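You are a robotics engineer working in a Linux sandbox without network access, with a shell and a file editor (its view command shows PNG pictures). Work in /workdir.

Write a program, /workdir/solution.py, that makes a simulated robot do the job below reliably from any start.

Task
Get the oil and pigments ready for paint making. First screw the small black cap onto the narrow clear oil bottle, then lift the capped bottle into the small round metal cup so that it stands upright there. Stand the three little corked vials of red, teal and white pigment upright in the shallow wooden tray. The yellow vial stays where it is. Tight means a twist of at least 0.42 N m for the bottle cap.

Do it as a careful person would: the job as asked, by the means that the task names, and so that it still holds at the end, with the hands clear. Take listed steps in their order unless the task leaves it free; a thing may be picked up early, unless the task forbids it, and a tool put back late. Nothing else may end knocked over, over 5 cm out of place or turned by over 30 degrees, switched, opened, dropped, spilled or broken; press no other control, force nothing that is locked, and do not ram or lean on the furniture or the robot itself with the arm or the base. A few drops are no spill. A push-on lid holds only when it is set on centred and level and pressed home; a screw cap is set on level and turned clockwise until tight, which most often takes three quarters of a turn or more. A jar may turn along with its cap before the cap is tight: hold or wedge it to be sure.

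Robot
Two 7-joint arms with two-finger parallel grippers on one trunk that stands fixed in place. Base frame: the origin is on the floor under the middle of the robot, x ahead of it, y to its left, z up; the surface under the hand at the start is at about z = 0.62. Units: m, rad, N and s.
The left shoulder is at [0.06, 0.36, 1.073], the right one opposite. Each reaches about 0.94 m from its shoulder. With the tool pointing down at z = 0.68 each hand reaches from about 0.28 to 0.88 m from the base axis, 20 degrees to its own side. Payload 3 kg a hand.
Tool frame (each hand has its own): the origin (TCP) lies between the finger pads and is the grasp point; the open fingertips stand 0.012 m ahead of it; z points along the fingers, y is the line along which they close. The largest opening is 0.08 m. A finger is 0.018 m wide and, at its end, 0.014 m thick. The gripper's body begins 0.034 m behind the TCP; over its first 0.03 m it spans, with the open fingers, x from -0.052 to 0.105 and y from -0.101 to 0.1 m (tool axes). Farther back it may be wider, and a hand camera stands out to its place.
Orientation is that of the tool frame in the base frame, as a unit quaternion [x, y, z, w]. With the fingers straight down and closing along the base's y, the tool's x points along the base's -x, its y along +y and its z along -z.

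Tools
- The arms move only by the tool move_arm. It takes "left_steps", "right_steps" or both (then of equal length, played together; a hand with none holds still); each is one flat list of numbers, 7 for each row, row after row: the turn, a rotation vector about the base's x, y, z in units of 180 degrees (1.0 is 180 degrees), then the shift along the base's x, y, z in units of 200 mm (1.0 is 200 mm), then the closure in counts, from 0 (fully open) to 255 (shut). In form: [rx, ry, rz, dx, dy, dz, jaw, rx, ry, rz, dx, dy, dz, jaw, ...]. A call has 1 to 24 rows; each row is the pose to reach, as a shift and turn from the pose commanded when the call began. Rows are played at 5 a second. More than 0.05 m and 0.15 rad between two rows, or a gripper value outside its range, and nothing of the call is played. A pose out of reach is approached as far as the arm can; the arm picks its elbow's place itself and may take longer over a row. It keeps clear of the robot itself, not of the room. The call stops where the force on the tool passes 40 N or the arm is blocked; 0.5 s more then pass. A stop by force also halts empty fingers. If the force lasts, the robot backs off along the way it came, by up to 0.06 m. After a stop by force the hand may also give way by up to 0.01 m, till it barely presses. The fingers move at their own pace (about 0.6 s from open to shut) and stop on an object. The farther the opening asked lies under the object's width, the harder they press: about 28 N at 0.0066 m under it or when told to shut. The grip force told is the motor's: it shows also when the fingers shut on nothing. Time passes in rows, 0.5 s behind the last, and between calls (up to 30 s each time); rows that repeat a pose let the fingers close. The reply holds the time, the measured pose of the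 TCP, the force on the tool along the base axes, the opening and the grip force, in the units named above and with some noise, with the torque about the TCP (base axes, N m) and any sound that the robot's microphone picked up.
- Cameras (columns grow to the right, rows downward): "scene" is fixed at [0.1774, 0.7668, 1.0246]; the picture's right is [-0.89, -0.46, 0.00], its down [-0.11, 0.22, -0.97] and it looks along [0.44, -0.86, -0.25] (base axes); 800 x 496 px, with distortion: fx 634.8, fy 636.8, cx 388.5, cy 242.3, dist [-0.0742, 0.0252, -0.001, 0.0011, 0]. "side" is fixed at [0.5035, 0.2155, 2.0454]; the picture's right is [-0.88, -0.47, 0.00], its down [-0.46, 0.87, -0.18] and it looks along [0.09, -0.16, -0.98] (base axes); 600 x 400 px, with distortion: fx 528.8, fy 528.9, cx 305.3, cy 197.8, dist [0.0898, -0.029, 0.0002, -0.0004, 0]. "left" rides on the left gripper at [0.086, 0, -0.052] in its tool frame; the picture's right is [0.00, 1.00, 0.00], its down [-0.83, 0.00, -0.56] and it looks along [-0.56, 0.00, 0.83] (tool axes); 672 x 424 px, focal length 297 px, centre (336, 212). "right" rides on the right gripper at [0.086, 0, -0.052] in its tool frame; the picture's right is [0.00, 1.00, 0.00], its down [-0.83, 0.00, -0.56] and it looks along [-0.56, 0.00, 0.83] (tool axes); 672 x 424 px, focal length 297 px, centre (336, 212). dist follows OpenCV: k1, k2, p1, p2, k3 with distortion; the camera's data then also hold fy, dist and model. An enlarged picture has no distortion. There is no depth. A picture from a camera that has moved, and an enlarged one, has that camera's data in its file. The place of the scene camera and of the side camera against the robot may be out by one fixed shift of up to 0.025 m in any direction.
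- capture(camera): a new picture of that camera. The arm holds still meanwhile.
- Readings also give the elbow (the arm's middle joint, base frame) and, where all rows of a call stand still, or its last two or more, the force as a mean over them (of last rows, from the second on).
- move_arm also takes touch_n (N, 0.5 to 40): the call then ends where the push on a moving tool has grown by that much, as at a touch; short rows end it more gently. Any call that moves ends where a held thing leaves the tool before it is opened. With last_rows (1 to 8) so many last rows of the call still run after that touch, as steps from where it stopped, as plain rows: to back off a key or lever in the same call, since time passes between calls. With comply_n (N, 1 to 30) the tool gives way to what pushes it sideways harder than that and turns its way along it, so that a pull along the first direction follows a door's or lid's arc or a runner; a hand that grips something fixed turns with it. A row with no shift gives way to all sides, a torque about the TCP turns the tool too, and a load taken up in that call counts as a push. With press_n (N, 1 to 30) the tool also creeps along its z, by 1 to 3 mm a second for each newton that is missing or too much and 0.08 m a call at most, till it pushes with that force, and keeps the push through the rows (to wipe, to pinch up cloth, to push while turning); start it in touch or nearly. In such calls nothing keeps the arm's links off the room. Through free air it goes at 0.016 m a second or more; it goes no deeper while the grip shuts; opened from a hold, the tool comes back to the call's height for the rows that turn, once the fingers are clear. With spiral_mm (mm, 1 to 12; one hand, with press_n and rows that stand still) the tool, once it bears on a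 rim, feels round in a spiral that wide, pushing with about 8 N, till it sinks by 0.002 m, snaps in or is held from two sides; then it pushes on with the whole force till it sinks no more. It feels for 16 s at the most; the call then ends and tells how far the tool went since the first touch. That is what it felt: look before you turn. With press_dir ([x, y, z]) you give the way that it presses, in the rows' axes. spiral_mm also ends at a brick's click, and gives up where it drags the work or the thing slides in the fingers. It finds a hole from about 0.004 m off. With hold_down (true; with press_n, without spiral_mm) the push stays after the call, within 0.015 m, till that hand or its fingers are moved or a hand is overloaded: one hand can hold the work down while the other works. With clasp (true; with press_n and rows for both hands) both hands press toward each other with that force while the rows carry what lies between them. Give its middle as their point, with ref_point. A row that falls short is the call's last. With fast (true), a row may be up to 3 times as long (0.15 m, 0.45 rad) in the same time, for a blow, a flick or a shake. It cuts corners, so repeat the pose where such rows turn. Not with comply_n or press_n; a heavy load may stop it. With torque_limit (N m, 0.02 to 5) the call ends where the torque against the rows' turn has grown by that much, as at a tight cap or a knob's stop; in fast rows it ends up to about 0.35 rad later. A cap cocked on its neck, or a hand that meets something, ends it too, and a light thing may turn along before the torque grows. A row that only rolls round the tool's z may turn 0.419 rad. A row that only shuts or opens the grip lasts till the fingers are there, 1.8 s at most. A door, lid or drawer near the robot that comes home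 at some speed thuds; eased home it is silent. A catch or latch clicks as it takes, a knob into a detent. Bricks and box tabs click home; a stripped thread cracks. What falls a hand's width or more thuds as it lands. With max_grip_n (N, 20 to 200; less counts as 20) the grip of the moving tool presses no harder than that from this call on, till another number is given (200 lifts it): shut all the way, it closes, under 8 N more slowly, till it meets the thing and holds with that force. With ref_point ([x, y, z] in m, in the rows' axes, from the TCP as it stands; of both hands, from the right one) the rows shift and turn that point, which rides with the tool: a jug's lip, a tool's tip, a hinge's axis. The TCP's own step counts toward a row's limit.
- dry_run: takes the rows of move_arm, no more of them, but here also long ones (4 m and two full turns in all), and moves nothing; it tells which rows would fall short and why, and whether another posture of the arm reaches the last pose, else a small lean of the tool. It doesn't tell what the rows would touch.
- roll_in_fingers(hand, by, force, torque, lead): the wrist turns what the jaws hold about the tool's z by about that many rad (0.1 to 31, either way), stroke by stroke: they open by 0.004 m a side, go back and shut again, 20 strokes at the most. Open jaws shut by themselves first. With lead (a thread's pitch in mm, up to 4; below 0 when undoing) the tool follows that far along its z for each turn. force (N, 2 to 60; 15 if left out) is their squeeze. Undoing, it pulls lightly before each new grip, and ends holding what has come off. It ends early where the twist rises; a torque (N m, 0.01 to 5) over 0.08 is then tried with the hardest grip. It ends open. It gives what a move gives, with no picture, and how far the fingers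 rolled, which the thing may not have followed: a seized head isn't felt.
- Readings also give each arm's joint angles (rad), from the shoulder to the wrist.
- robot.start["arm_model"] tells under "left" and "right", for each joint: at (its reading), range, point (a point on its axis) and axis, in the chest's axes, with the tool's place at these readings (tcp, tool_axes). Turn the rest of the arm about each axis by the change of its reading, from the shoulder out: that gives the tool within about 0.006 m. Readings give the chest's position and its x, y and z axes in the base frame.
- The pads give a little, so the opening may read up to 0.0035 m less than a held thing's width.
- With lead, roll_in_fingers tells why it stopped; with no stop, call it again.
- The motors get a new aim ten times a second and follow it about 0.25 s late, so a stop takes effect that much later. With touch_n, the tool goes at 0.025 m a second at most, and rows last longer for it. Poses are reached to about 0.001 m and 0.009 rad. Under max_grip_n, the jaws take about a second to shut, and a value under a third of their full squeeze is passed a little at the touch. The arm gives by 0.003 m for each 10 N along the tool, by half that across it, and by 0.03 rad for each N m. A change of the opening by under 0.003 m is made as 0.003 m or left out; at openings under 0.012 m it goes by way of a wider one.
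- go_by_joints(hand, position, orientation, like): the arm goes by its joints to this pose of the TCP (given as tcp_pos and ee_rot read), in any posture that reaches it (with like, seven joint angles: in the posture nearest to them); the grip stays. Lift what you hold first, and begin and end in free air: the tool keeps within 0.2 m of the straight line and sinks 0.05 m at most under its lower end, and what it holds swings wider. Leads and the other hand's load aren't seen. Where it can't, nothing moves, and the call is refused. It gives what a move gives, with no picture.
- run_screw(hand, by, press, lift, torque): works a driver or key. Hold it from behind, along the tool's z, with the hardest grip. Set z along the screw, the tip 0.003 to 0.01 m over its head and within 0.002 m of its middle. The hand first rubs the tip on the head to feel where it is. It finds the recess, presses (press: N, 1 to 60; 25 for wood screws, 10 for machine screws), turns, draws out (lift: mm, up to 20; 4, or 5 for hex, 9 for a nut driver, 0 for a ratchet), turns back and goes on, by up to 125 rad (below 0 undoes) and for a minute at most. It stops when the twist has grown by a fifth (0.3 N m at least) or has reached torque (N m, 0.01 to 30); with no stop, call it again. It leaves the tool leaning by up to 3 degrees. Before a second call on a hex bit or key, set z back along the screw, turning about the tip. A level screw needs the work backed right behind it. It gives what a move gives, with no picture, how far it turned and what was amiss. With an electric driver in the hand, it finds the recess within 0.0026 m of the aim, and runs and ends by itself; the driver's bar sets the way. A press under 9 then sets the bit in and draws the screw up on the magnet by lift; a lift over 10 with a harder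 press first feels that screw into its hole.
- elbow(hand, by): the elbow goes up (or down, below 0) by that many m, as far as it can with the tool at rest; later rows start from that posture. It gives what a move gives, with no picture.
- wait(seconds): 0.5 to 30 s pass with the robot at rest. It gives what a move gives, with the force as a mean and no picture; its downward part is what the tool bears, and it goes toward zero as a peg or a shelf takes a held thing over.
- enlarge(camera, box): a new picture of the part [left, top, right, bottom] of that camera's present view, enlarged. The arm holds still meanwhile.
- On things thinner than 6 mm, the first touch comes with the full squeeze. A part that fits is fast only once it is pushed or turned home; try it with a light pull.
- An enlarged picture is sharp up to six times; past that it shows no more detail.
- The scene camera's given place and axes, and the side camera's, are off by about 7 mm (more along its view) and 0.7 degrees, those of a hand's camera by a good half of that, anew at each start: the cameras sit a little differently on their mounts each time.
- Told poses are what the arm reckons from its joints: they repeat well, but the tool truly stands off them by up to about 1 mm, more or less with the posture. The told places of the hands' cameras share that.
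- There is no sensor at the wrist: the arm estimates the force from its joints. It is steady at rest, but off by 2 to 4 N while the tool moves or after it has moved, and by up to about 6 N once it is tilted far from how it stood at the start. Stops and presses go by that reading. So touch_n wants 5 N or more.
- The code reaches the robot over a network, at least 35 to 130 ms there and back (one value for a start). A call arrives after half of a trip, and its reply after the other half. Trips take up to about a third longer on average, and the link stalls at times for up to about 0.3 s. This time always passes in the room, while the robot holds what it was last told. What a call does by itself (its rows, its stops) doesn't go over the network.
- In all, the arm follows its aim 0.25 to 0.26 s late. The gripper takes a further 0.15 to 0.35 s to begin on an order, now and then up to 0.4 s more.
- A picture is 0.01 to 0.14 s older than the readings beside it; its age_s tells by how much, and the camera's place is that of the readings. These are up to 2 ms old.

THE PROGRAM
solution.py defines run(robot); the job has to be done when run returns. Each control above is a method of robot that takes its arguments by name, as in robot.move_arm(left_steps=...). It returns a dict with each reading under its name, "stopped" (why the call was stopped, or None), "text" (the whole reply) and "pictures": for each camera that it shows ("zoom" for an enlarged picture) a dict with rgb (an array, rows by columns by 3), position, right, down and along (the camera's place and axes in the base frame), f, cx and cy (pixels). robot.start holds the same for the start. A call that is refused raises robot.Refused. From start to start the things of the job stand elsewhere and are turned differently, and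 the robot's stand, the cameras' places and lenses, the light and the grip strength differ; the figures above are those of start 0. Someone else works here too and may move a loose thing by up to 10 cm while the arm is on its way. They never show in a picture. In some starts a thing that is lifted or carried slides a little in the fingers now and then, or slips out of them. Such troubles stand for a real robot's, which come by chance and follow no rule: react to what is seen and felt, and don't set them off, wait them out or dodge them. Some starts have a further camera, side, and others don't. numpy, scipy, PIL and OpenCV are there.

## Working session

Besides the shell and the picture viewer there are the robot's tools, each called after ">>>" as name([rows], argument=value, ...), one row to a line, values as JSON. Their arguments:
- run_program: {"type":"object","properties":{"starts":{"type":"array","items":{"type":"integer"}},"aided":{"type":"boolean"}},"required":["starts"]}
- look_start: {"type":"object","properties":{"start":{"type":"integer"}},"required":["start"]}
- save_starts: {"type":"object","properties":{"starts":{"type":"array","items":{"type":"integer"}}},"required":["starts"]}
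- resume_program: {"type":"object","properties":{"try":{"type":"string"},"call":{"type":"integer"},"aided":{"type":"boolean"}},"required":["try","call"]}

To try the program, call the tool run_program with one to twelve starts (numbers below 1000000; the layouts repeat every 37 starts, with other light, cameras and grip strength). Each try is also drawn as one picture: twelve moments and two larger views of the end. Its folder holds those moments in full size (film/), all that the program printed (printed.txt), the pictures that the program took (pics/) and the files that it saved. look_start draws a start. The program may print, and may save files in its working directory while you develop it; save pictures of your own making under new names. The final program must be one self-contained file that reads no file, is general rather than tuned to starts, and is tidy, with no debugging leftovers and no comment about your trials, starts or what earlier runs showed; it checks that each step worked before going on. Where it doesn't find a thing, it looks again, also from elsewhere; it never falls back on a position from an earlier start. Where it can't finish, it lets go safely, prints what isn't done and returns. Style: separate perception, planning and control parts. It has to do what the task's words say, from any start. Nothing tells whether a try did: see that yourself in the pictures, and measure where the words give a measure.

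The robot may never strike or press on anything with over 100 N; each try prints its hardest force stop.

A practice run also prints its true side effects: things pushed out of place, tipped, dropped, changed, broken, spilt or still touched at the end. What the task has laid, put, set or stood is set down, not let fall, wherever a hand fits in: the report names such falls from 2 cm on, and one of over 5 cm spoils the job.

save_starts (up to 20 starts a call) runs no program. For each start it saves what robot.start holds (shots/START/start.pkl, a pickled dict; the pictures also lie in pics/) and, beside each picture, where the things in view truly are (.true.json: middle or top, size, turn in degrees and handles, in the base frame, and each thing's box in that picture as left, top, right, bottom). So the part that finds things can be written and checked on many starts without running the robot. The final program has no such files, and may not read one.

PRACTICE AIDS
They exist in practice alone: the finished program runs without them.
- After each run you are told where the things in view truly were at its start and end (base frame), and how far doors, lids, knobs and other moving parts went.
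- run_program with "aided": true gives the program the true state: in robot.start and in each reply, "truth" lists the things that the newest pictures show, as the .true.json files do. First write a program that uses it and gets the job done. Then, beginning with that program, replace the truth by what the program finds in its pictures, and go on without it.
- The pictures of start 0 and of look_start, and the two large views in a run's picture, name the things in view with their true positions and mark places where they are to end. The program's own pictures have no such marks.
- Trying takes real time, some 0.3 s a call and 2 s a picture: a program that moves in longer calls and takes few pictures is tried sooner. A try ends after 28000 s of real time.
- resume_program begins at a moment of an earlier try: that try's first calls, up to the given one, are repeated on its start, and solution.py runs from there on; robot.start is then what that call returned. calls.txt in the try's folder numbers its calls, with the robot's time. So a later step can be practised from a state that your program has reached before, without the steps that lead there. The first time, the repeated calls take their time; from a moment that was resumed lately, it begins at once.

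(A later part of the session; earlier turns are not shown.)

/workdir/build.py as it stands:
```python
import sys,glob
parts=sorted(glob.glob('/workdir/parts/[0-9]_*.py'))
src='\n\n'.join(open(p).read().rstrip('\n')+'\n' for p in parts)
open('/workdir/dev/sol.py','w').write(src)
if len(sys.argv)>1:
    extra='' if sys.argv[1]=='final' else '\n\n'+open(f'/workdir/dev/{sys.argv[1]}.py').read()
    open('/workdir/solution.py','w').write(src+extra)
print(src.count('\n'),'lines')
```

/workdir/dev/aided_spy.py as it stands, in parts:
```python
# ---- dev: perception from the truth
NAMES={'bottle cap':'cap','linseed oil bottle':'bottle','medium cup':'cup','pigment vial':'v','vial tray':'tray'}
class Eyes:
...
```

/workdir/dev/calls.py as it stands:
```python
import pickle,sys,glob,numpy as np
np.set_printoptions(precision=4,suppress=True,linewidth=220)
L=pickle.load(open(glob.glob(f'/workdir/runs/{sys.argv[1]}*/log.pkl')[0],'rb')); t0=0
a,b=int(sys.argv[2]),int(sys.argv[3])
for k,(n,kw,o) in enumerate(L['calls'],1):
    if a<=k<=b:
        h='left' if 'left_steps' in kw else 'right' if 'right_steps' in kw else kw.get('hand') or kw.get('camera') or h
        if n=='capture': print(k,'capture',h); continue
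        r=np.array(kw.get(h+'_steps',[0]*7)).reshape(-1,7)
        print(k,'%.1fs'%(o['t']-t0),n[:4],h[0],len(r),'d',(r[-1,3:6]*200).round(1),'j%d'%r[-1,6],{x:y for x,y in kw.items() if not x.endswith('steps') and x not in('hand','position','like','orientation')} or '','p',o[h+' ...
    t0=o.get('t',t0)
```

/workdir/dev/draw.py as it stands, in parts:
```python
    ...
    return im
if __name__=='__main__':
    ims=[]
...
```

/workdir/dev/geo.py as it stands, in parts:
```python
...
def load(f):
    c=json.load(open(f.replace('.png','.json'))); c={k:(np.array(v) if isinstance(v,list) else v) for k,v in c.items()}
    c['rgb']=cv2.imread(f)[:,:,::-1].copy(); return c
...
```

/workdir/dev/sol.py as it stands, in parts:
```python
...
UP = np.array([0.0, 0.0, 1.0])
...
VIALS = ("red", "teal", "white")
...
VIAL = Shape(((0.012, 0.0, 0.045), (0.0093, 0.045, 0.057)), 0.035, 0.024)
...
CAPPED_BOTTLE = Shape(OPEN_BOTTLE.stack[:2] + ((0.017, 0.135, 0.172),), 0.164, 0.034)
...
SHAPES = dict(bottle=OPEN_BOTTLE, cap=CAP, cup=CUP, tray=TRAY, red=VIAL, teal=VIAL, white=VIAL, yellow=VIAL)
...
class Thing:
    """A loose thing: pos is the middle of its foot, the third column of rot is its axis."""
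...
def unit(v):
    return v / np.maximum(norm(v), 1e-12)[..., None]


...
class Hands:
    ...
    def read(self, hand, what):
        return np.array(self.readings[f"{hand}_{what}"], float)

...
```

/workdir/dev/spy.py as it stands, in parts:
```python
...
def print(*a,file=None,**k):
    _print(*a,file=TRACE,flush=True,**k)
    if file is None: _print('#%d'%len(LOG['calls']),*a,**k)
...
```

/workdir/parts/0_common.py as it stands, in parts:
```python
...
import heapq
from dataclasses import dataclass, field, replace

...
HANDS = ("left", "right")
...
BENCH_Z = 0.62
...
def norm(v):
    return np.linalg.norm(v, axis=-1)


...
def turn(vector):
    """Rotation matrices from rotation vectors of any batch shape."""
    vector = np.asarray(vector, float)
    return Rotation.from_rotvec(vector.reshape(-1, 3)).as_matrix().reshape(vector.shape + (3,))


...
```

```bash
cd /workdir; cat runs/012_start1/trace.txt | cut -c1-150; python3 dev/calls.py 012_start1 84 106 | cut -c1-230
```

```text
#17 t18 pick bottle left tilt15 [0.499 0.283 0.781] c0.6
#25 t60 set_down left [ 0.63  -0.056  0.62 ]
#33 t72 hold_bottle right tilt-88 [ 0.629 -0.061  0.688] c0.2
#41 t85 pick cap left tilt0 [0.51  0.01  0.634] c0.9
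#82 t157 pick bottle left tilt0 [ 0.63  -0.057  0.784] c0.0
#94 t175 set_down left [0.451 0.134 0.628]
  MOVED bottle [0.451 0.134 0.628] [0.448 0.13  0.702] tilt 0 view 25
#101 t196 pick red right tilt-28 [ 0.504 -0.062  0.658] c1.1
  MOVED bottle [0.448 0.13  0.702] [0.417 0.336 0.915] tilt 0 view 26
#112 t212 set_down right [ 0.86  -0.13   0.625]
  MOVED bottle [0.417 0.335 0.915] [0.415 0.334 0.906] tilt 2 view 30
#120 t226 pick bottle left tilt0 [0.415 0.334 1.07 ] c0.0
  MOVED bottle [0.415 0.334 0.906] [0.321 0.224 0.608] tilt 90 view 31
END calls 122 views 32 sim 227 real 1053
84 3.6s move l 13 d [ -2.  -1. -75.] j82 {'touch_n': 10} p [0.5517, -0.0329, 0.7844] F [0.4, 1.1, -0.1] T [-0.12, -0.26, 0.02] op 0.0538 
85 capture left
86 2.2s move l 1 d [0. 0. 0.] j255  p [0.5517, -0.0328, 0.7844] F [1.6, 1.0, -0.8] T [-0.11, -0.11, -0.02] op 0.0336 
87 2.1s move l 6 d [ 0.  0. 80.] j255  p [0.5519, -0.0324, 0.8629] F [1.5, -0.4, -3.2] T [0.03, 0.0, 0.09] op 0.0336 
88 2.0s move l 7 d [131.1  24.8   0. ] j255  p [0.6824, -0.0083, 0.8639] F [-0.4, -1.3, -5.4] T [0.06, -0.19, 0.07] op 0.0336 
89 capture left
90 1.9s move l 6 d [101.9  19.3   0. ] j255  p [0.7845, 0.0107, 0.8643] F [0.0, -2.0, -2.8] T [0.34, -0.08, 0.06] op 0.0336 
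91 capture left
92 3.3s move l 13 d [ -1.4  -0.6 -61.7] j255 {'touch_n': 7} p [0.7838, 0.0109, 0.8025] F [0.7, -0.5, -1.2] T [0.02, 0.12, 0.15] op 0.0336 
93 2.8s move l 12 d [  0.   0. -17.] j255 {'touch_n': 5} p [0.7837, 0.0103, 0.792] F [1.7, -0.5, -1.1] T [0.14, 0.1, 0.1] op 0.0336 stopped in row 11 (left hand): the force on the tool changed by as much as 
94 1.2s move l 1 d [0. 0. 0.] j109  p [0.7838, 0.0102, 0.7922] F [1.6, -0.9, 1.0] T [0.19, 0.14, 0.09] op 0.0454 
95 1.8s move l 6 d [-0.1  0.1 75.3] j109  p [0.7835, 0.011, 0.8669] F [1.1, 1.4, -1.6] T [0.06, -0.07, 0.05] op 0.0454 
96 capture left
97 2.7s go_b l 1 d [0 0 0] j0  p [0.783, 0.0107, 0.9367] F [0.6, -0.4, 0.7] T [0.08, -0.02, 0.11] op 0.0454 
98 2.1s go_b l 1 d [0 0 0] j0  p [0.6573, 0.2183, 1.0824] F [1.6, -1.0, -0.2] T [0.21, 0.16, 0.14] op 0.0454 
99 2.0s go_b l 1 d [0 0 0] j0  p [0.4201, 0.3402, 1.0805] F [2.3, -1.1, 0.4] T [0.24, 0.11, 0.04] op 0.0454 
100 2.1s go_b r 1 d [0 0 0] j0  p [0.6502, -0.341, 0.991] F [-0.6, -0.6, 0.4] T [-0.11, -0.03, 0.18] op 0.0736 
101 2.1s go_b r 1 d [0 0 0] j0  p [0.7769, -0.3532, 0.7302] F [0.0, -1.1, 3.2] T [0.21, 0.02, 0.11] op 0.0736 
102 capture right
103 3.7s move r 13 d [  0.   0. -75.] j114 {'touch_n': 10} p [0.7773, -0.3542, 0.6548] F [-1.2, -2.2, 1.2] T [0.21, 0.13, -0.05] op 0.0445 
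104 capture right
105 1.8s move r 1 d [0. 0. 0.] j255  p [0.7773, -0.3542, 0.6549] F [-2.2, -2.3, 0.7] T [0.26, -0.11, 0.07] op 0.0234 
106 2.5s move r 6 d [ 0.  0. 80.] j255  p [0.7765, -0.354, 0.7356] F [0.6, -1.0, 0.2] T [-0.04, 0.27, 0.17] op 0.0234 
```

```bash
cd /workdir && python3 dev/calls.py 012_start2 43 49 | cut -c1-330; echo; python3 dev/calls.py 012_start12 97 102 | cut -c1-330; echo;  python3 dev/calls.py 012_start8 44 50 | cut -c1-230; python3 - <<'E'
import pickle
for r,k in(('012_start2',48),('012_start12',101)):
    L=pickle.load(open(f'/workdir/runs/{r}/log.pkl','rb')); t=L['calls'][k-1][2]['text']; print(t[t.find('chest axes'):])
E
```

```text
43 1.3s go_b r 1 d [0 0 0] j0  p [0.56, 0.1596, 0.7094] F [-0.2, -0.4, -0.8] T [-0.09, 0.03, 0.28] op 0.08 
44 capture right
45 3.6s move r 13 d [  0.   0. -75.] j82 {'touch_n': 10} p [0.5596, 0.1601, 0.6341] F [0.3, -0.3, -0.4] T [-0.08, 0.02, 0.2] op 0.0541 
46 capture right
47 1.9s move r 1 d [0. 0. 0.] j255  p [0.5597, 0.1601, 0.6343] F [0.4, -0.2, -0.2] T [-0.11, 0.03, 0.19] op 0.0326 
48 3.2s move r 14 d [  0.   0. 198.] j255  p [0.5602, 0.1593, 0.808] F [0.5, -0.3, -0.4] T [-0.16, 0.15, 0.21] op 0.0 stopped in row 13 (right hand): the held thing left the tool; the commanded
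49 1.1s move l 1 d [0. 0. 0.] j17  p [0.4373, 0.3081, 0.6876] F [-3.7, -2.0, 6.4] T [0.5, 0.45, 0.37] op 0.0746 

97 capture right
98 3.7s move r 13 d [  0.   0. -75.] j114 {'touch_n': 10} p [0.6433, -0.2532, 0.6551] F [0.8, 1.4, -1.4] T [-0.15, -0.05, 0.21] op 0.0435 
99 capture right
100 1.8s move r 1 d [0. 0. 0.] j255  p [0.6431, -0.2533, 0.6548] F [0.9, 1.1, -1.5] T [-0.14, -0.04, 0.23] op 0.023 
101 2.3s move r 4 d [ 0.  0. 45.] j255  p [0.6431, -0.2533, 0.7003] F [0.2, 0.4, -2.6] T [0.13, -0.04, -0.11] op 0.0 stopped in row 4 (right hand): the held thing left the tool; the commanded 
102 1.2s move r 1 d [0. 0. 0.] j216  p [0.6431, -0.2534, 0.7003] F [0.0, 0.5, -2.6] T [0.13, -0.05, -0.11] op 0.0122 

44 3.7s move r 13 d [  0.   0. -75.] j82 {'touch_n': 10} p [0.6102, 0.16, 0.6345] F [-0.7, -0.8, -1.1] T [0.15, -0.17, 0.16] op 0.054 
45 capture right
46 1.8s move r 1 d [0. 0. 0.] j255  p [0.6102, 0.1599, 0.6342] F [-0.3, -0.4, -1.3] T [0.11, -0.11, 0.11] op 0.0327 
47 3.8s move r 14 d [  0.   0. 198.] j255  p [0.6099, 0.1597, 0.8317] F [-0.8, -0.9, -0.7] T [0.23, -0.13, 0.0] op 0.0324 
48 1.0s move r 2 d [-13.1  25.2   0. ] j255  p [0.5973, 0.1845, 0.8314] F [0.5, -1.2, -1.2] T [0.24, -0.04, 0.15] op 0.0324 
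49 capture right
50 1.9s move r 6 d [-46.9  89.8   0. ] j255  p [0.5496, 0.275, 0.832] F [-0.4, 0.4, -0.4] T [0.05, -0.18, 0.07] op 0.0324 
chest axes: [[1.0, 0.0, 0.0], [0.0, 1.0, 0.0], [0.0, 0.0, 1.0]]
heard: thud
stopped in row 13 (right hand): the held thing left the tool; the commanded pose is now the measured one
chest axes: [[1.0, 0.0, 0.0], [0.0, 1.0, 0.0], [0.0, 0.0, 1.0]]
stopped in row 4 (right hand): the held thing left the tool; the commanded pose is now the measured one
```

```bash
cd /workdir && sed -i "s#{sys.argv\[1\]}\*/log.pkl#{sys.argv[1]}/log.pkl#" dev/calls.py && python3 dev/calls.py 012_start1 93 103 | cut -c1-230; python3 - <<'E'
import pickle,cv2,numpy as np
L=pickle.load(open('/workdir/runs/012_start1/log.pkl','rb'))
ims=[cv2.imdecode(L['views'][k]['pic']['rgb'],1)[:,:,::-1] for k in (22,24,25,30)]
cv2.imwrite('/workdir/pics/m.png',cv2.resize(np.vstack([np.hstack(ims[:2]),np.hstack(ims[2:])]),None,fx=.75,fy=.75))
for k in (23,24,25): print(k,L['views'][k]['call'],[(t['name'][:8],t['centre'],t['tilt']) for t in L['views'][k]['truth'] if 'bott' in t['name'] or 'cup' in t['name']])
E
```

```text
93 1.8s move l 6 d [-72.7  77.6   0. ] j255  p [0.4509, 0.1348, 0.8638] F [-1.2, -1.9, -3.1] T [0.09, -0.17, -0.01] op 0.0329 
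94 capture left
95 3.2s move l 13 d [ -0.1  -0.  -62.2] j255 {'touch_n': 7} p [0.4514, 0.1342, 0.8022] F [-1.1, -1.2, -1.9] T [0.0, -0.31, 0.02] op 0.0329 
96 2.5s move l 12 d [  0.   0. -17.] j255 {'touch_n': 5} p [0.4506, 0.1339, 0.792] F [-0.5, -0.3, -1.7] T [-0.16, -0.08, 0.09] op 0.0329 stopped in row 10 (left hand): the force on the tool changed by as much as 
97 0.9s move l 1 d [0. 0. 0.] j111  p [0.4509, 0.1339, 0.7919] F [-0.2, -0.2, 0.4] T [-0.15, -0.15, 0.09] op 0.0448 
98 1.6s move l 5 d [ 0.3  0.1 74.8] j111  p [0.4516, 0.1339, 0.8656] F [-0.4, -0.3, -2.4] T [-0.01, 0.0, -0.08] op 0.0448 
99 capture left
100 10.9s go_b l 1 d [0 0 0] j0  p [0.451, 0.1338, 0.9345] F [-0.3, -0.2, -3.1] T [-0.17, -0.14, 0.05] op 0.0448 
101 1.6s go_b l 1 d [0 0 0] j0  p [0.4193, 0.3403, 1.0795] F [-1.2, -0.5, -1.8] T [-0.01, -0.18, 0.01] op 0.0448 
102 2.7s go_b r 1 d [0 0 0] j0  p [0.5036, -0.0624, 0.8829] F [-1.3, 0.1, -1.9] T [-0.21, 0.04, 0.0] op 0.0735 
103 1.3s go_b r 1 d [0 0 0] j0  p [0.504, -0.0628, 0.7332] F [-1.0, 0.3, -1.1] T [-0.15, 0.17, 0.16] op 0.0735 
23 92 [('linseed ', [0.523, 0.057, 0.785], 0), ('medium c', [0.451, 0.134, 0.65], 0), ('bottle c', [0.524, 0.057, 0.864], 0)]
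24 94 [('linseed ', [0.451, 0.135, 0.784], 0), ('medium c', [0.451, 0.134, 0.65], 0), ('bottle c', [0.451, 0.135, 0.864], 0)]
25 99 [('linseed ', [0.448, 0.13, 0.786], 0), ('medium c', [0.45, 0.133, 0.65], 0), ('bottle c', [0.448, 0.129, 0.865], 0)]
```

View /workdir/pics/m.png

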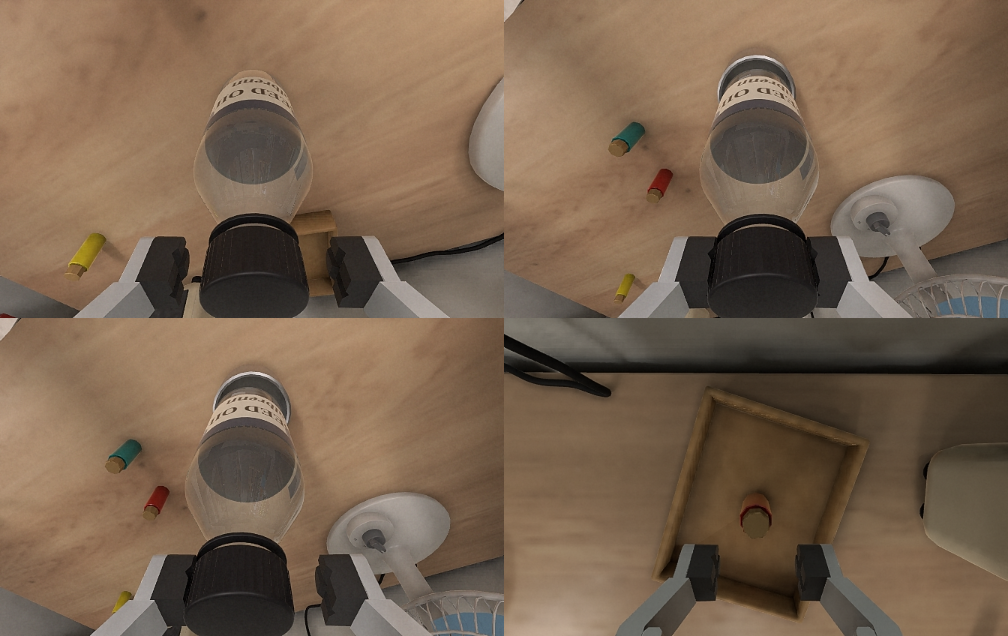

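```bash
cd /workdir
python3 - <<'E'
import pickle,cv2,numpy as np,glob
for r in sorted(glob.glob('/workdir/runs/01[12]_*')):
    L=pickle.load(open(r+'/log.pkl','rb'))
    first=[(t['name'],np.array(t['centre'])) for t in L['start']['truth']]
    out=[]
    for v in L['views'][:11]:
        for t in v['truth']:
            c=[np.linalg.norm(p-t['centre']) for n,p in first if n==t['name']]
            if c and min(c)>0.002 and ('vial' not in t['name'] or 'tray' in t['name'] or min(c)<0.11): out.append((t['name'],round(min(c),3)))
    if out: print(r,set(out))
L=pickle.load(open('/workdir/runs/012_start2/log.pkl','rb'))
ims=[cv2.imdecode(L['views'][k]['pic']['rgb'],1)[:,:,::-1] for k in (17,18,19,20,21)]
print([(v['hand'],v['call']) for v in L['views'][17:]])
v=L['views'][21]; p=v['pic']; d=np.array([0.536,0.141,0.628])-p['position']; u,w=int(336+297*d@p['right']/(d@p['along'])),int(212+297*d@p['down']/(d@p['along']))
z=cv2.resize(ims[4][max(w-26,0):w+27,u-42:u+42],(672,424),interpolation=cv2.INTER_CUBIC)
cv2.imwrite('/workdir/pics/m.png',cv2.resize(np.vstack([np.hstack(ims[:3]),np.hstack(ims[3:]+[z])]),None,fx=.7,fy=.7))
E
```

```text
/workdir/runs/011_start3 {('pigment vial', np.float64(0.086))}
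/workdir/runs/012_start10 {('pigment vial', np.float64(0.056))}
/workdir/runs/012_start7 {('pigment vial', np.float64(0.086))}
[('right', 44), ('right', 46), ('left', 58), ('right', 59), ('left', 61)]
```

View /workdir/pics/m.png

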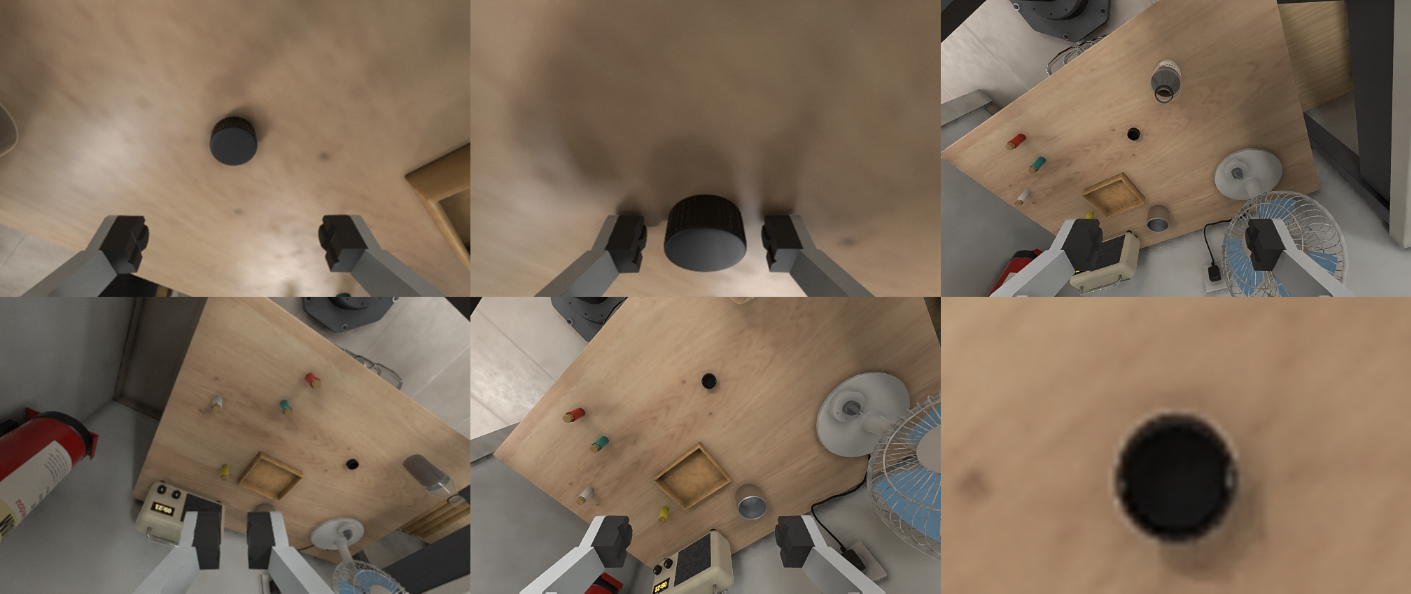

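```bash
cd /workdir && cat > parts/1_perception.py <<'E'
# ======================================================================================
# Perception: pictures and the cameras' mounts
# ======================================================================================

def sample(image, pixels):
    """The image's values at pixels of any batch shape, interpolated; zero outside the image."""
    flat = np.ascontiguousarray(pixels, np.float32).reshape(-1, pixels.shape[-2], 2)
    return cv2.remap(image, flat, None, cv2.INTER_LINEAR).reshape(pixels.shape[:-1] + image.shape[2:])


def ramp(value, low, high):
    return np.clip((value - low) / (high - low), 0, 1)


def bench_grid(step):
    """Points that cover all of the bench's plane within the robot's sight."""
    x, y = np.meshgrid(np.arange(0.15, 1.25, step), np.arange(-0.75, 0.75, step), indexing="ij")
    return np.stack([x, y, np.full_like(x, BENCH_Z)], -1)


def box_corners(low, high):
    return np.array(np.meshgrid(*zip(low, high))).reshape(3, -1).T


class View:
    """One picture of a hand's camera, with what stood in front of it."""

    def __init__(self, hand, picture, pose, opening, other_arm, load):
        self.hand, self.pose, self.opening, self.other_arm, self.load = hand, pose, opening, other_arm, load
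        red, green, blue = np.moveaxis(np.log(cv2.GaussianBlur(picture["rgb"].astype(np.float32), (0, 0), 0.6) + 8), -1, 0)
        self.colour = np.stack([(red + green + blue) / 3, red - green, green - blue], -1)
        self.focal, self.centre = picture["f"], np.array([picture["cx"], picture["cy"]]) - 0.5
        self.told_origin = np.array(picture["position"])
        self.told_axes = Rotation.from_matrix(np.stack([picture[key] for key in ("right", "down", "along")], 1)).as_matrix()
        self.mount(np.zeros(6))
        self.clear, self.paints = None, {}

    def mount(self, error):
        """Correct the camera's told place by a shift and a turn in its own axes."""
        self.origin, self.axes = self.told_origin + self.told_axes @ error[:3], self.told_axes @ turn(error[3:])

    def project(self, points):
        local = (points - self.origin) @ self.axes
        return self.centre + self.focal * local[..., :2] / np.maximum(local[..., 2:], 1e-3)

    def on_plane(self, pixels, height):
        rays = np.concatenate([(pixels - self.centre) / self.focal, np.ones_like(pixels[..., :1])], -1) @ self.axes.T
        return self.origin + rays * (height - self.origin[2]) / np.minimum(rays[..., 2:], -1e-3)

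    def find_clear(self):
        """Mark the pixels that the hand's own fingers leave free."""
        self.clear = np.pad(np.ones(np.subtract(self.colour.shape[:2], 4), np.float32), 2)
        gap, (pos, rot) = self.opening / 2, self.pose
        tip = box_corners((-0.0105, gap - 0.001, -0.011), (0.0105, gap + 0.016, 0.0135))
        root = box_corners((-0.012, gap + 0.004, -0.05), (0.012, gap + 0.031, -0.032))
        for side in (-1, 1):
            hull = cv2.convexHull(self.project(pos + np.vstack([tip, root]) * (1, side, 1) @ rot.T).astype(np.int32))
            cv2.fillConvexPoly(self.clear, hull, 0.0)

    def wood_colour(self):
        """The usual colour of the bench's middle, or None if this view shows too little of it."""
        grid = bench_grid(0.01)
        pixels = self.project(grid[(np.abs(grid[..., :2] - (0.65, 0.0)) < (0.2, 0.35)).all(-1)])
        return sample(self.colour, pixels)[sample(self.clear, pixels) > 0.99]


class Calibration:
    """Finds how the hands' cameras sit on their mounts by matching the bench's grain between views."""
    STEP, PATCH = 0.0015, 20
    MOUNT_SPREAD, POSE_SPREAD = (0.004, 0.004, 0.009, 0.007, 0.007, 0.007), (0.0005,) * 3 + (0.001,) * 3

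    def __init__(self, views):
        self.views, self.grid = views, bench_grid(self.STEP)
        self.spreads = np.array(self.MOUNT_SPREAD * 2 + self.POSE_SPREAD * len(views))

    def grain(self, view):
        """The bench's fine texture as seen from above, and where it shows."""
        pixels = view.project(self.grid)
        wood = cv2.erode(np.float32(sample(view.paint("wood") * view.clear, pixels) > 0.5), np.ones((9, 9)))
        light = sample(view.colour[..., 0], pixels) * wood
        fine, broad = (cv2.GaussianBlur(light, (0, 0), size) / (cv2.GaussianBlur(wood, (0, 0), size) + 1e-4)
                       for size in (1.2, 5))
        return np.clip(fine - broad, -0.04, 0.04) * wood, wood

    def match(self, patch, around):
        """Where the patch lies in a wider one, in cells from its middle, and how sure that is; or None."""
        scores = cv2.matchTemplate(around, patch, cv2.TM_CCOEFF_NORMED)
        peak = np.array(np.unravel_index(scores.argmax(), scores.shape))
        if scores.max() < 0.6 or peak.min() < 1 or peak.max() > len(scores) - 2:
            return None
        near = scores[peak[0] - 1:peak[0] + 2, peak[1] - 1:peak[1] + 2].astype(float)
        slope = np.array([near[2, 1] - near[0, 1], near[1, 2] - near[1, 0]]) / 2
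        skew = (near[0, 2] + near[2, 0] - near[0, 0] - near[2, 2]) / 4
        bend = np.array([[2 * near[1, 1] - near[0, 1] - near[2, 1], skew], [skew, 2 * near[1, 1] - near[1, 0] - near[1, 2]]])
        if np.linalg.eigvalsh(bend)[0] < 0.004:
            return None
        return peak - len(scores) // 2 + np.linalg.solve(bend, slope), np.linalg.cholesky(bend / (1.05 - near[1, 1])).T

    def matches(self, reach):
        """Rows of (first view, second view, pixel in the first, pixel in the second, weight)."""
        grains, rows, wide = [self.grain(view) for view in self.views], [], self.PATCH + reach
        cells = list(product(*(range(wide, size - wide, 30) for size in self.grid.shape[:2])))
        for a, b in combinations(range(len(self.views)), 2):
            for i, j in cells if self.views[a].hand == self.views[b].hand or (a + b) % 3 == 0 else ():
                patch, around = (np.s_[i - half:i + half + 1, j - half:j + half + 1] for half in (self.PATCH, wide))
                found = (min(grains[a][1][patch].mean(), grains[b][1][patch].mean()) > 0.95
                         and self.match(grains[a][0][patch], grains[b][0][around]))
                if found:
                    rows.append((a, b, self.views[a].project(self.grid[i, j]),
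                                 self.views[b].project(self.grid[i, j] + self.STEP * np.r_[found[0], 0]), found[1]))
        return rows

    def misfit(self, errors, first, second, first_pixels, second_pixels, weights):
        errors, apart = (errors * self.spreads).reshape(-1, 6), np.zeros((len(first), 2))
        for k, view in enumerate(self.views):
            view.mount(errors[HANDS.index(view.hand)] + errors[2 + k])
            apart[first == k] += view.on_plane(first_pixels[first == k], BENCH_Z)[:, :2]
            apart[second == k] -= view.on_plane(second_pixels[second == k], BENCH_Z)[:, :2]
        return (weights @ apart[..., None]).ravel() / 0.0005

    def solve(self):
        """The error of each hand's camera mount, as a shift and a turn."""
        errors, nudges = np.zeros(len(self.spreads)), np.eye(len(self.spreads))
        for reach, tolerances in ((14, (8, 4, 2, 1, 0.5)), (4, (1, 1, 1))):
            columns = [np.array(column) for column in zip(*self.matches(reach))]
            for tolerance in tolerances if columns else ():
                misfit = self.misfit(errors, *columns)
                slopes = np.stack([self.misfit(errors + 1e-3 * nudge, *columns) - misfit for nudge in nudges]) / 1e-3
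                weighted = slopes * 0.1 / (1 + (misfit / tolerance) ** 2)
                errors -= np.linalg.solve(weighted @ slopes.T + nudges, weighted @ misfit + errors)
        return dict(zip(HANDS, (errors * self.spreads).reshape(-1, 6)))
E
sed -i 's/^from dataclasses import dataclass, field, replace/from dataclasses import dataclass, field, replace\nfrom itertools import combinations, product/' parts/0_common.py
python3 - <<'E'
import pickle,cv2,numpy as np
L=pickle.load(open('/workdir/runs/012_start9/log.pkl','rb'))
ks=[3,8,10,11,12,14,15,16,19,20,21,22,24,25,26,27,28,29,30,31]
ims=[cv2.imdecode(L['views'][k]['pic']['rgb'],1)[:,:,::-1].copy() for k in ks]
for k,i in zip(ks,ims): cv2.putText(i,str(k),(5,30),0,1,(0,255,255),2)
cv2.imwrite('/workdir/pics/m.png',cv2.resize(np.vstack([np.hstack(ims[i:i+4]) for i in range(0,20,4)]),None,fx=.6,fy=.6,interpolation=cv2.INTER_AREA))
E
```

```text
(no output)
```

View /workdir/pics/m.png

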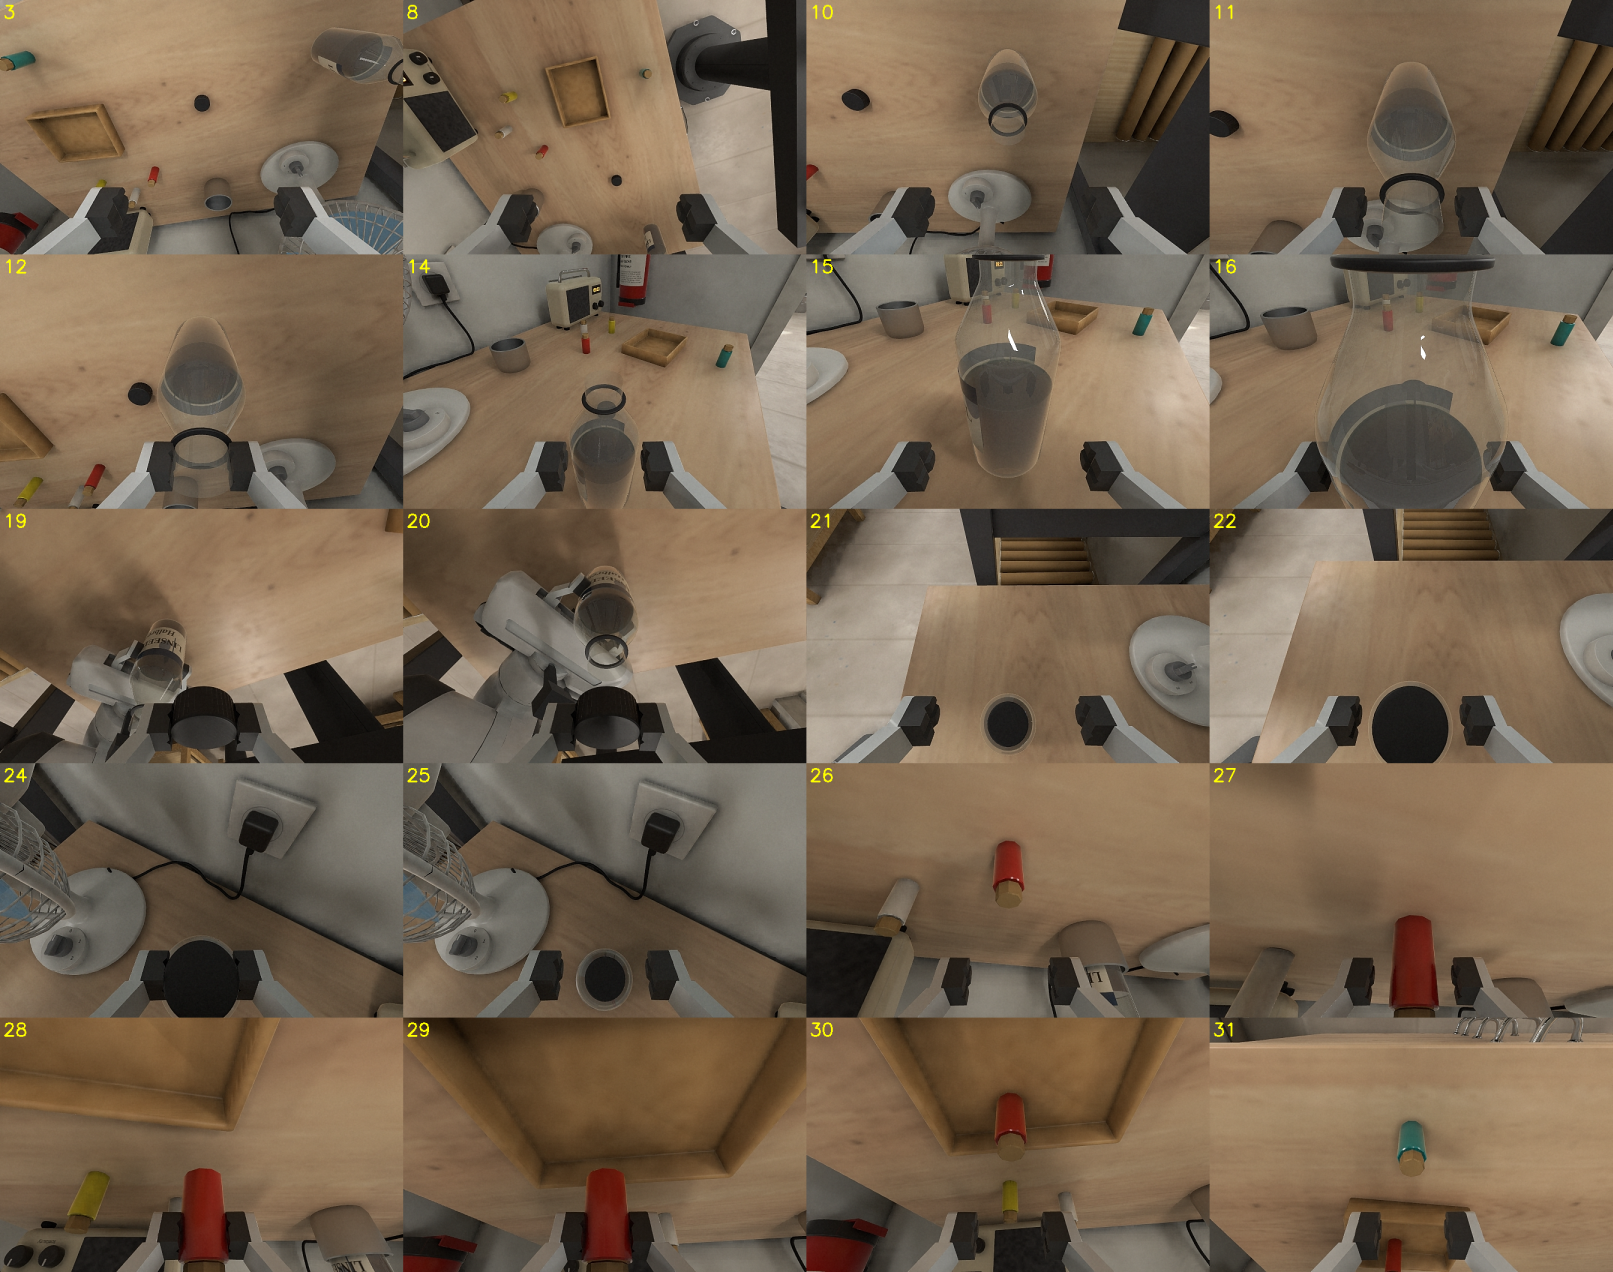

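```bash
cd /workdir && python3 - <<'E'
s=open('parts/1_perception.py').read()
a=s.index('        self.clear, self.paints = None, {}'); b=s.index('    def mount(')
s=s[:a]+'''        self.clear, self.wood = self.beside_fingers(), np.zeros(3, np.float32)

'''+s[b:]
a=s.index('    def find_clear('); b=s.index('class Calibration')
s=s[:a]+'''    def beside_fingers(self):
        """A mask of the pixels that the hand's own fingers leave free."""
        clear = np.pad(np.ones(np.subtract(self.colour.shape[:2], 6), np.float32), 3)
        gap, (pos, rot) = self.opening / 2, self.pose
        tip = box_corners((-0.0105, gap - 0.001, -0.011), (0.0105, gap + 0.016, 0.0135))
        root = box_corners((-0.012, gap + 0.004, -0.05), (0.012, gap + 0.031, -0.032))
        for side in (-1, 1):
            hull = cv2.convexHull(self.project(pos + np.vstack([tip, root]) * (1, side, 1) @ rot.T).astype(np.int32))
            cv2.fillConvexPoly(clear, hull, 0.0)
        return clear

    def shows(self, points, balls=np.zeros((0, 4))):
        """Which points lie in the picture, hidden neither by the arms nor by the balls."""
        balls = np.vstack([self.other_arm, balls])
        rays, centres = points - self.origin, balls[:, :3] - self.origin
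        along = unit(rays) @ centres.T
        hidden = (along > 0) & (along < norm(rays)[..., None]) & (norm(centres) ** 2 - along ** 2 < balls[:, 3] ** 2)
        return (sample(self.clear, self.project(points)) > 0.99) & ~hidden.any(-1)

    def painted(self, paint, points):
        """How much the picture looks like that paint at the points, from 0 to 1."""
        return likeness(paint, sample(self.colour, self.project(points)) - self.wood)


def wood_colour(views):
    """The usual colour of the bench's middle in these views."""
    grid = bench_grid(0.01)
    middle = grid[(np.abs(grid[..., :2] - (0.65, 0.0)) < (0.2, 0.35)).all(-1)]
    return np.median(np.vstack([sample(view.colour, view.project(middle))[view.shows(middle)] for view in views]), axis=0)


def likeness(paint, colour):
    """How much colours look like a paint. They are logs of brightness, red/green and green/blue, less the wood's."""
    light, red, yellow = np.moveaxis(colour, -1, 0)
    plain = ramp(np.abs(red), 0.45, 0.3) * ramp(np.abs(yellow), 0.55, 0.4)
    grey = -red - yellow
    return {
        "wood": lambda: ramp(np.hypot(red, yellow), 0.14, 0.06) * ramp(light, -0.8, -0.5),
        "red": lambda: ramp(red, 0.25, 0.5),
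        "teal": lambda: ramp(-red, 0.35, 0.55),
        "yellow": lambda: ramp(yellow - red, 0.4, 0.65),
    }[paint]()


'''+s[b:]
s=s.replace('''        pixels = view.project(self.grid)
        wood = cv2.erode(np.float32(sample(view.paint("wood") * view.clear, pixels) > 0.5), np.ones((9, 9)))
''','''        pixels = view.project(self.grid)
        wood = cv2.erode(np.float32(view.painted("wood", self.grid) * sample(view.clear, pixels) > 0.5), np.ones((9, 9)))
''')
open('parts/1_perception.py','w').write(s)
E
python3 build.py; cat > dev/data.py <<'E'
# loads logged runs as calibrated Views with true things
import sys; sys.path[:0]=['/workdir','/workdir/dev']
import os,glob,pickle,time,numpy as np,cv2
from sol import *
np.set_printoptions(precision=2,suppress=True,linewidth=220)
RUNS=[r.split('/')[-2] for r in sorted(glob.glob('/workdir/runs/01[12]_*/log.pkl'))]
TN={'bottle cap':'cap','linseed oil bottle':'bottle','medium cup':'cup','pigment vial':'v','vial tray':'tray'}
def load(run):
    L=pickle.load(open(f'/workdir/runs/{run}/log.pkl','rb')); V=[]
    for k,v in enumerate(L['views']):
        pic=dict(v['pic']); pic['rgb']=cv2.imdecode(pic['rgb'],1)
        w=View(v['hand'],pic,v['pose'],v['opening'],v['other'],None); w.rec=v; w.rgb=pic['rgb']; w.index=k; w.run=run; V.append(w)
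    wood={h:wood_colour([v for v in V[:10] if v.hand==h]) for h in HANDS}
    for v in V: v.wood=wood[v.hand]
    f=f'/workdir/runs/{run}/cal.pkl'
    if not os.path.exists(f): pickle.dump(Calibration(V[:10]).solve(),open(f,'wb'))
    cal=pickle.load(open(f,'rb'))
    for v in V: v.mount(cal[v.hand])
    # true colours of the aided names
    K=V[10].rec['known']; col={}
    for n in K:
        if n in VIALS+('yellow',):
            P=(K[n][0]+[0,0,0.018])[None]
            s={c:np.mean([v.painted(c,P)[0] for v in V[:10] if v.shows(P)[0]]) for c in('red','teal','yellow')}
            c=max(s,key=s.get); col[n]=c if s[c]>0.3 else 'white'
    for v in V:
        r=v.rec; K=r['known'] if v.index>=10 else V[10].rec['known']; T={}
        for n,(p,R,capped) in K.items():
            T[col.get(n,n)]=Thing(col.get(n,n),CAPPED_BOTTLE if capped else SHAPES[n],p.copy(),R.copy())
        if r['load']:
            n=col.get(r['load'][0],r['load'][0]); v.load=T[n]=replace(T[n],pos=r['load'][1].copy(),rot=r['load'][2].copy())
        v.carried={col.get(n,n) for n in r['carried']}; v.believed={n:replace(t) for n,t in T.items()}; v.listed=set()
        for t in (r['truth'] or []) if v.index>1 else []:
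            n=TN.get(t['name']); c=np.array(t['centre'])
            if n=='v':
                d={m:norm(T[m].pos+T[m].axis*.0285-c) for m in T if T[m].shape is VIAL}; n=min(d,key=d.get) if min(d.values())<0.03 else None
            if n in T and t['tilt']<3:
                h={'bottle':.084,'cap':.008,'cup':.03,'tray':.015}.get(n,.0285); p=c-h*UP
                if n not in v.carried and abs(p[2]-T[n].pos[2])<0.002: p[2]=T[n].pos[2]
                T[n].pos=p; v.listed.add(n)
            elif n in T: T[n].bad=True
        v.true=T
    return V,cal,wood
if __name__=='__main__':
    for r in RUNS[int(sys.argv[1])::2]:
        t=time.time(); V,cal,wood=load(r); print(r,'%.0fs'%(time.time()-t),cal['left'][:3]*1e3,cal['right'][:3]*1e3,wood['left'],wood['right'],len(V[10].true))
E
(python3 dev/data.py 0 > dev/a.txt 2>&1 &  python3 dev/data.py 1 > dev/b.txt 2>&1; wait); cat dev/a.txt dev/b.txt
```

```text
1373 lines
011_start17 6s [-0.61  2.91  1.7 ] [0.5  2.44 2.41] [4.76 0.22 0.27] [4.74 0.18 0.25] 8
011_start3 6s [ 0.31 -0.41 10.24] [ 2.45 -1.47 -3.64] [4.86 0.2  0.26] [4.75 0.24 0.27] 8
012_start0 6s [-0.77  0.71 -0.39] [ 0.48 -0.23 -1.72] [4.73 0.19 0.25] [4.77 0.24 0.29] 8
012_start10 6s [-1.69  1.64  2.78] [ 0.58 -1.47 -1.11] [4.89 0.21 0.29] [4.78 0.16 0.26] 8
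012_start12 6s [-4.71 -0.81  6.75] [ 0.11  0.12 -0.18] [4.85 0.16 0.21] [4.82 0.19 0.23] 8
012_start2 6s [ 1.44 -3.01 -5.43] [0.28 1.28 5.91] [4.8  0.2  0.23] [4.76 0.19 0.23] 8
012_start5 6s [-2.69 -2.31 14.52] [-4.06 -2.85 -3.39] [4.9  0.16 0.24] [4.84 0.19 0.26] 8
012_start8 6s [ 3.58  0.84 -5.58] [ 0.09  2.05 -1.48] [4.83 0.18 0.24] [4.87 0.17 0.23] 8
011_start22 6s [-2.03  3.29 -5.36] [-0.04 -2.71 -4.87] [4.73 0.2  0.29] [4.86 0.21 0.27] 8
011_start6 6s [ 4.36 -0.71  2.2 ] [ 3.39 -0.82 -9.45] [4.83 0.21 0.27] [4.83 0.25 0.29] 8
012_start1 6s [-2.07  2.38 17.79] [-1.3   0.14 -0.89] [4.86 0.22 0.25] [4.74 0.2  0.25] 8
012_start11 6s [ 3.7  -0.5   6.11] [ 5.45 -1.82  3.78] [4.78 0.3  0.3 ] [4.77 0.21 0.27] 8
012_start13 5s [ 0.28  0.74 -1.16] [-1.33 -0.16  4.47] [4.91 0.19 0.21] [4.82 0.23 0.26] 8
012_start4 5s [-4.38 -2.57 -5.74] [-1.43  0.22  2.73] [4.76 0.2  0.21] [4.61 0.2  0.24] 8
012_start7 6s [-1.83  4.38  1.16] [-2.46  0.94  2.42] [4.96 0.16 0.22] [4.85 0.19 0.22] 8
012_start9 6s [-0.31  0.18  5.53] [-1.4  -5.76  2.32] [4.82 0.19 0.25] [4.78 0.21 0.27] 8
```

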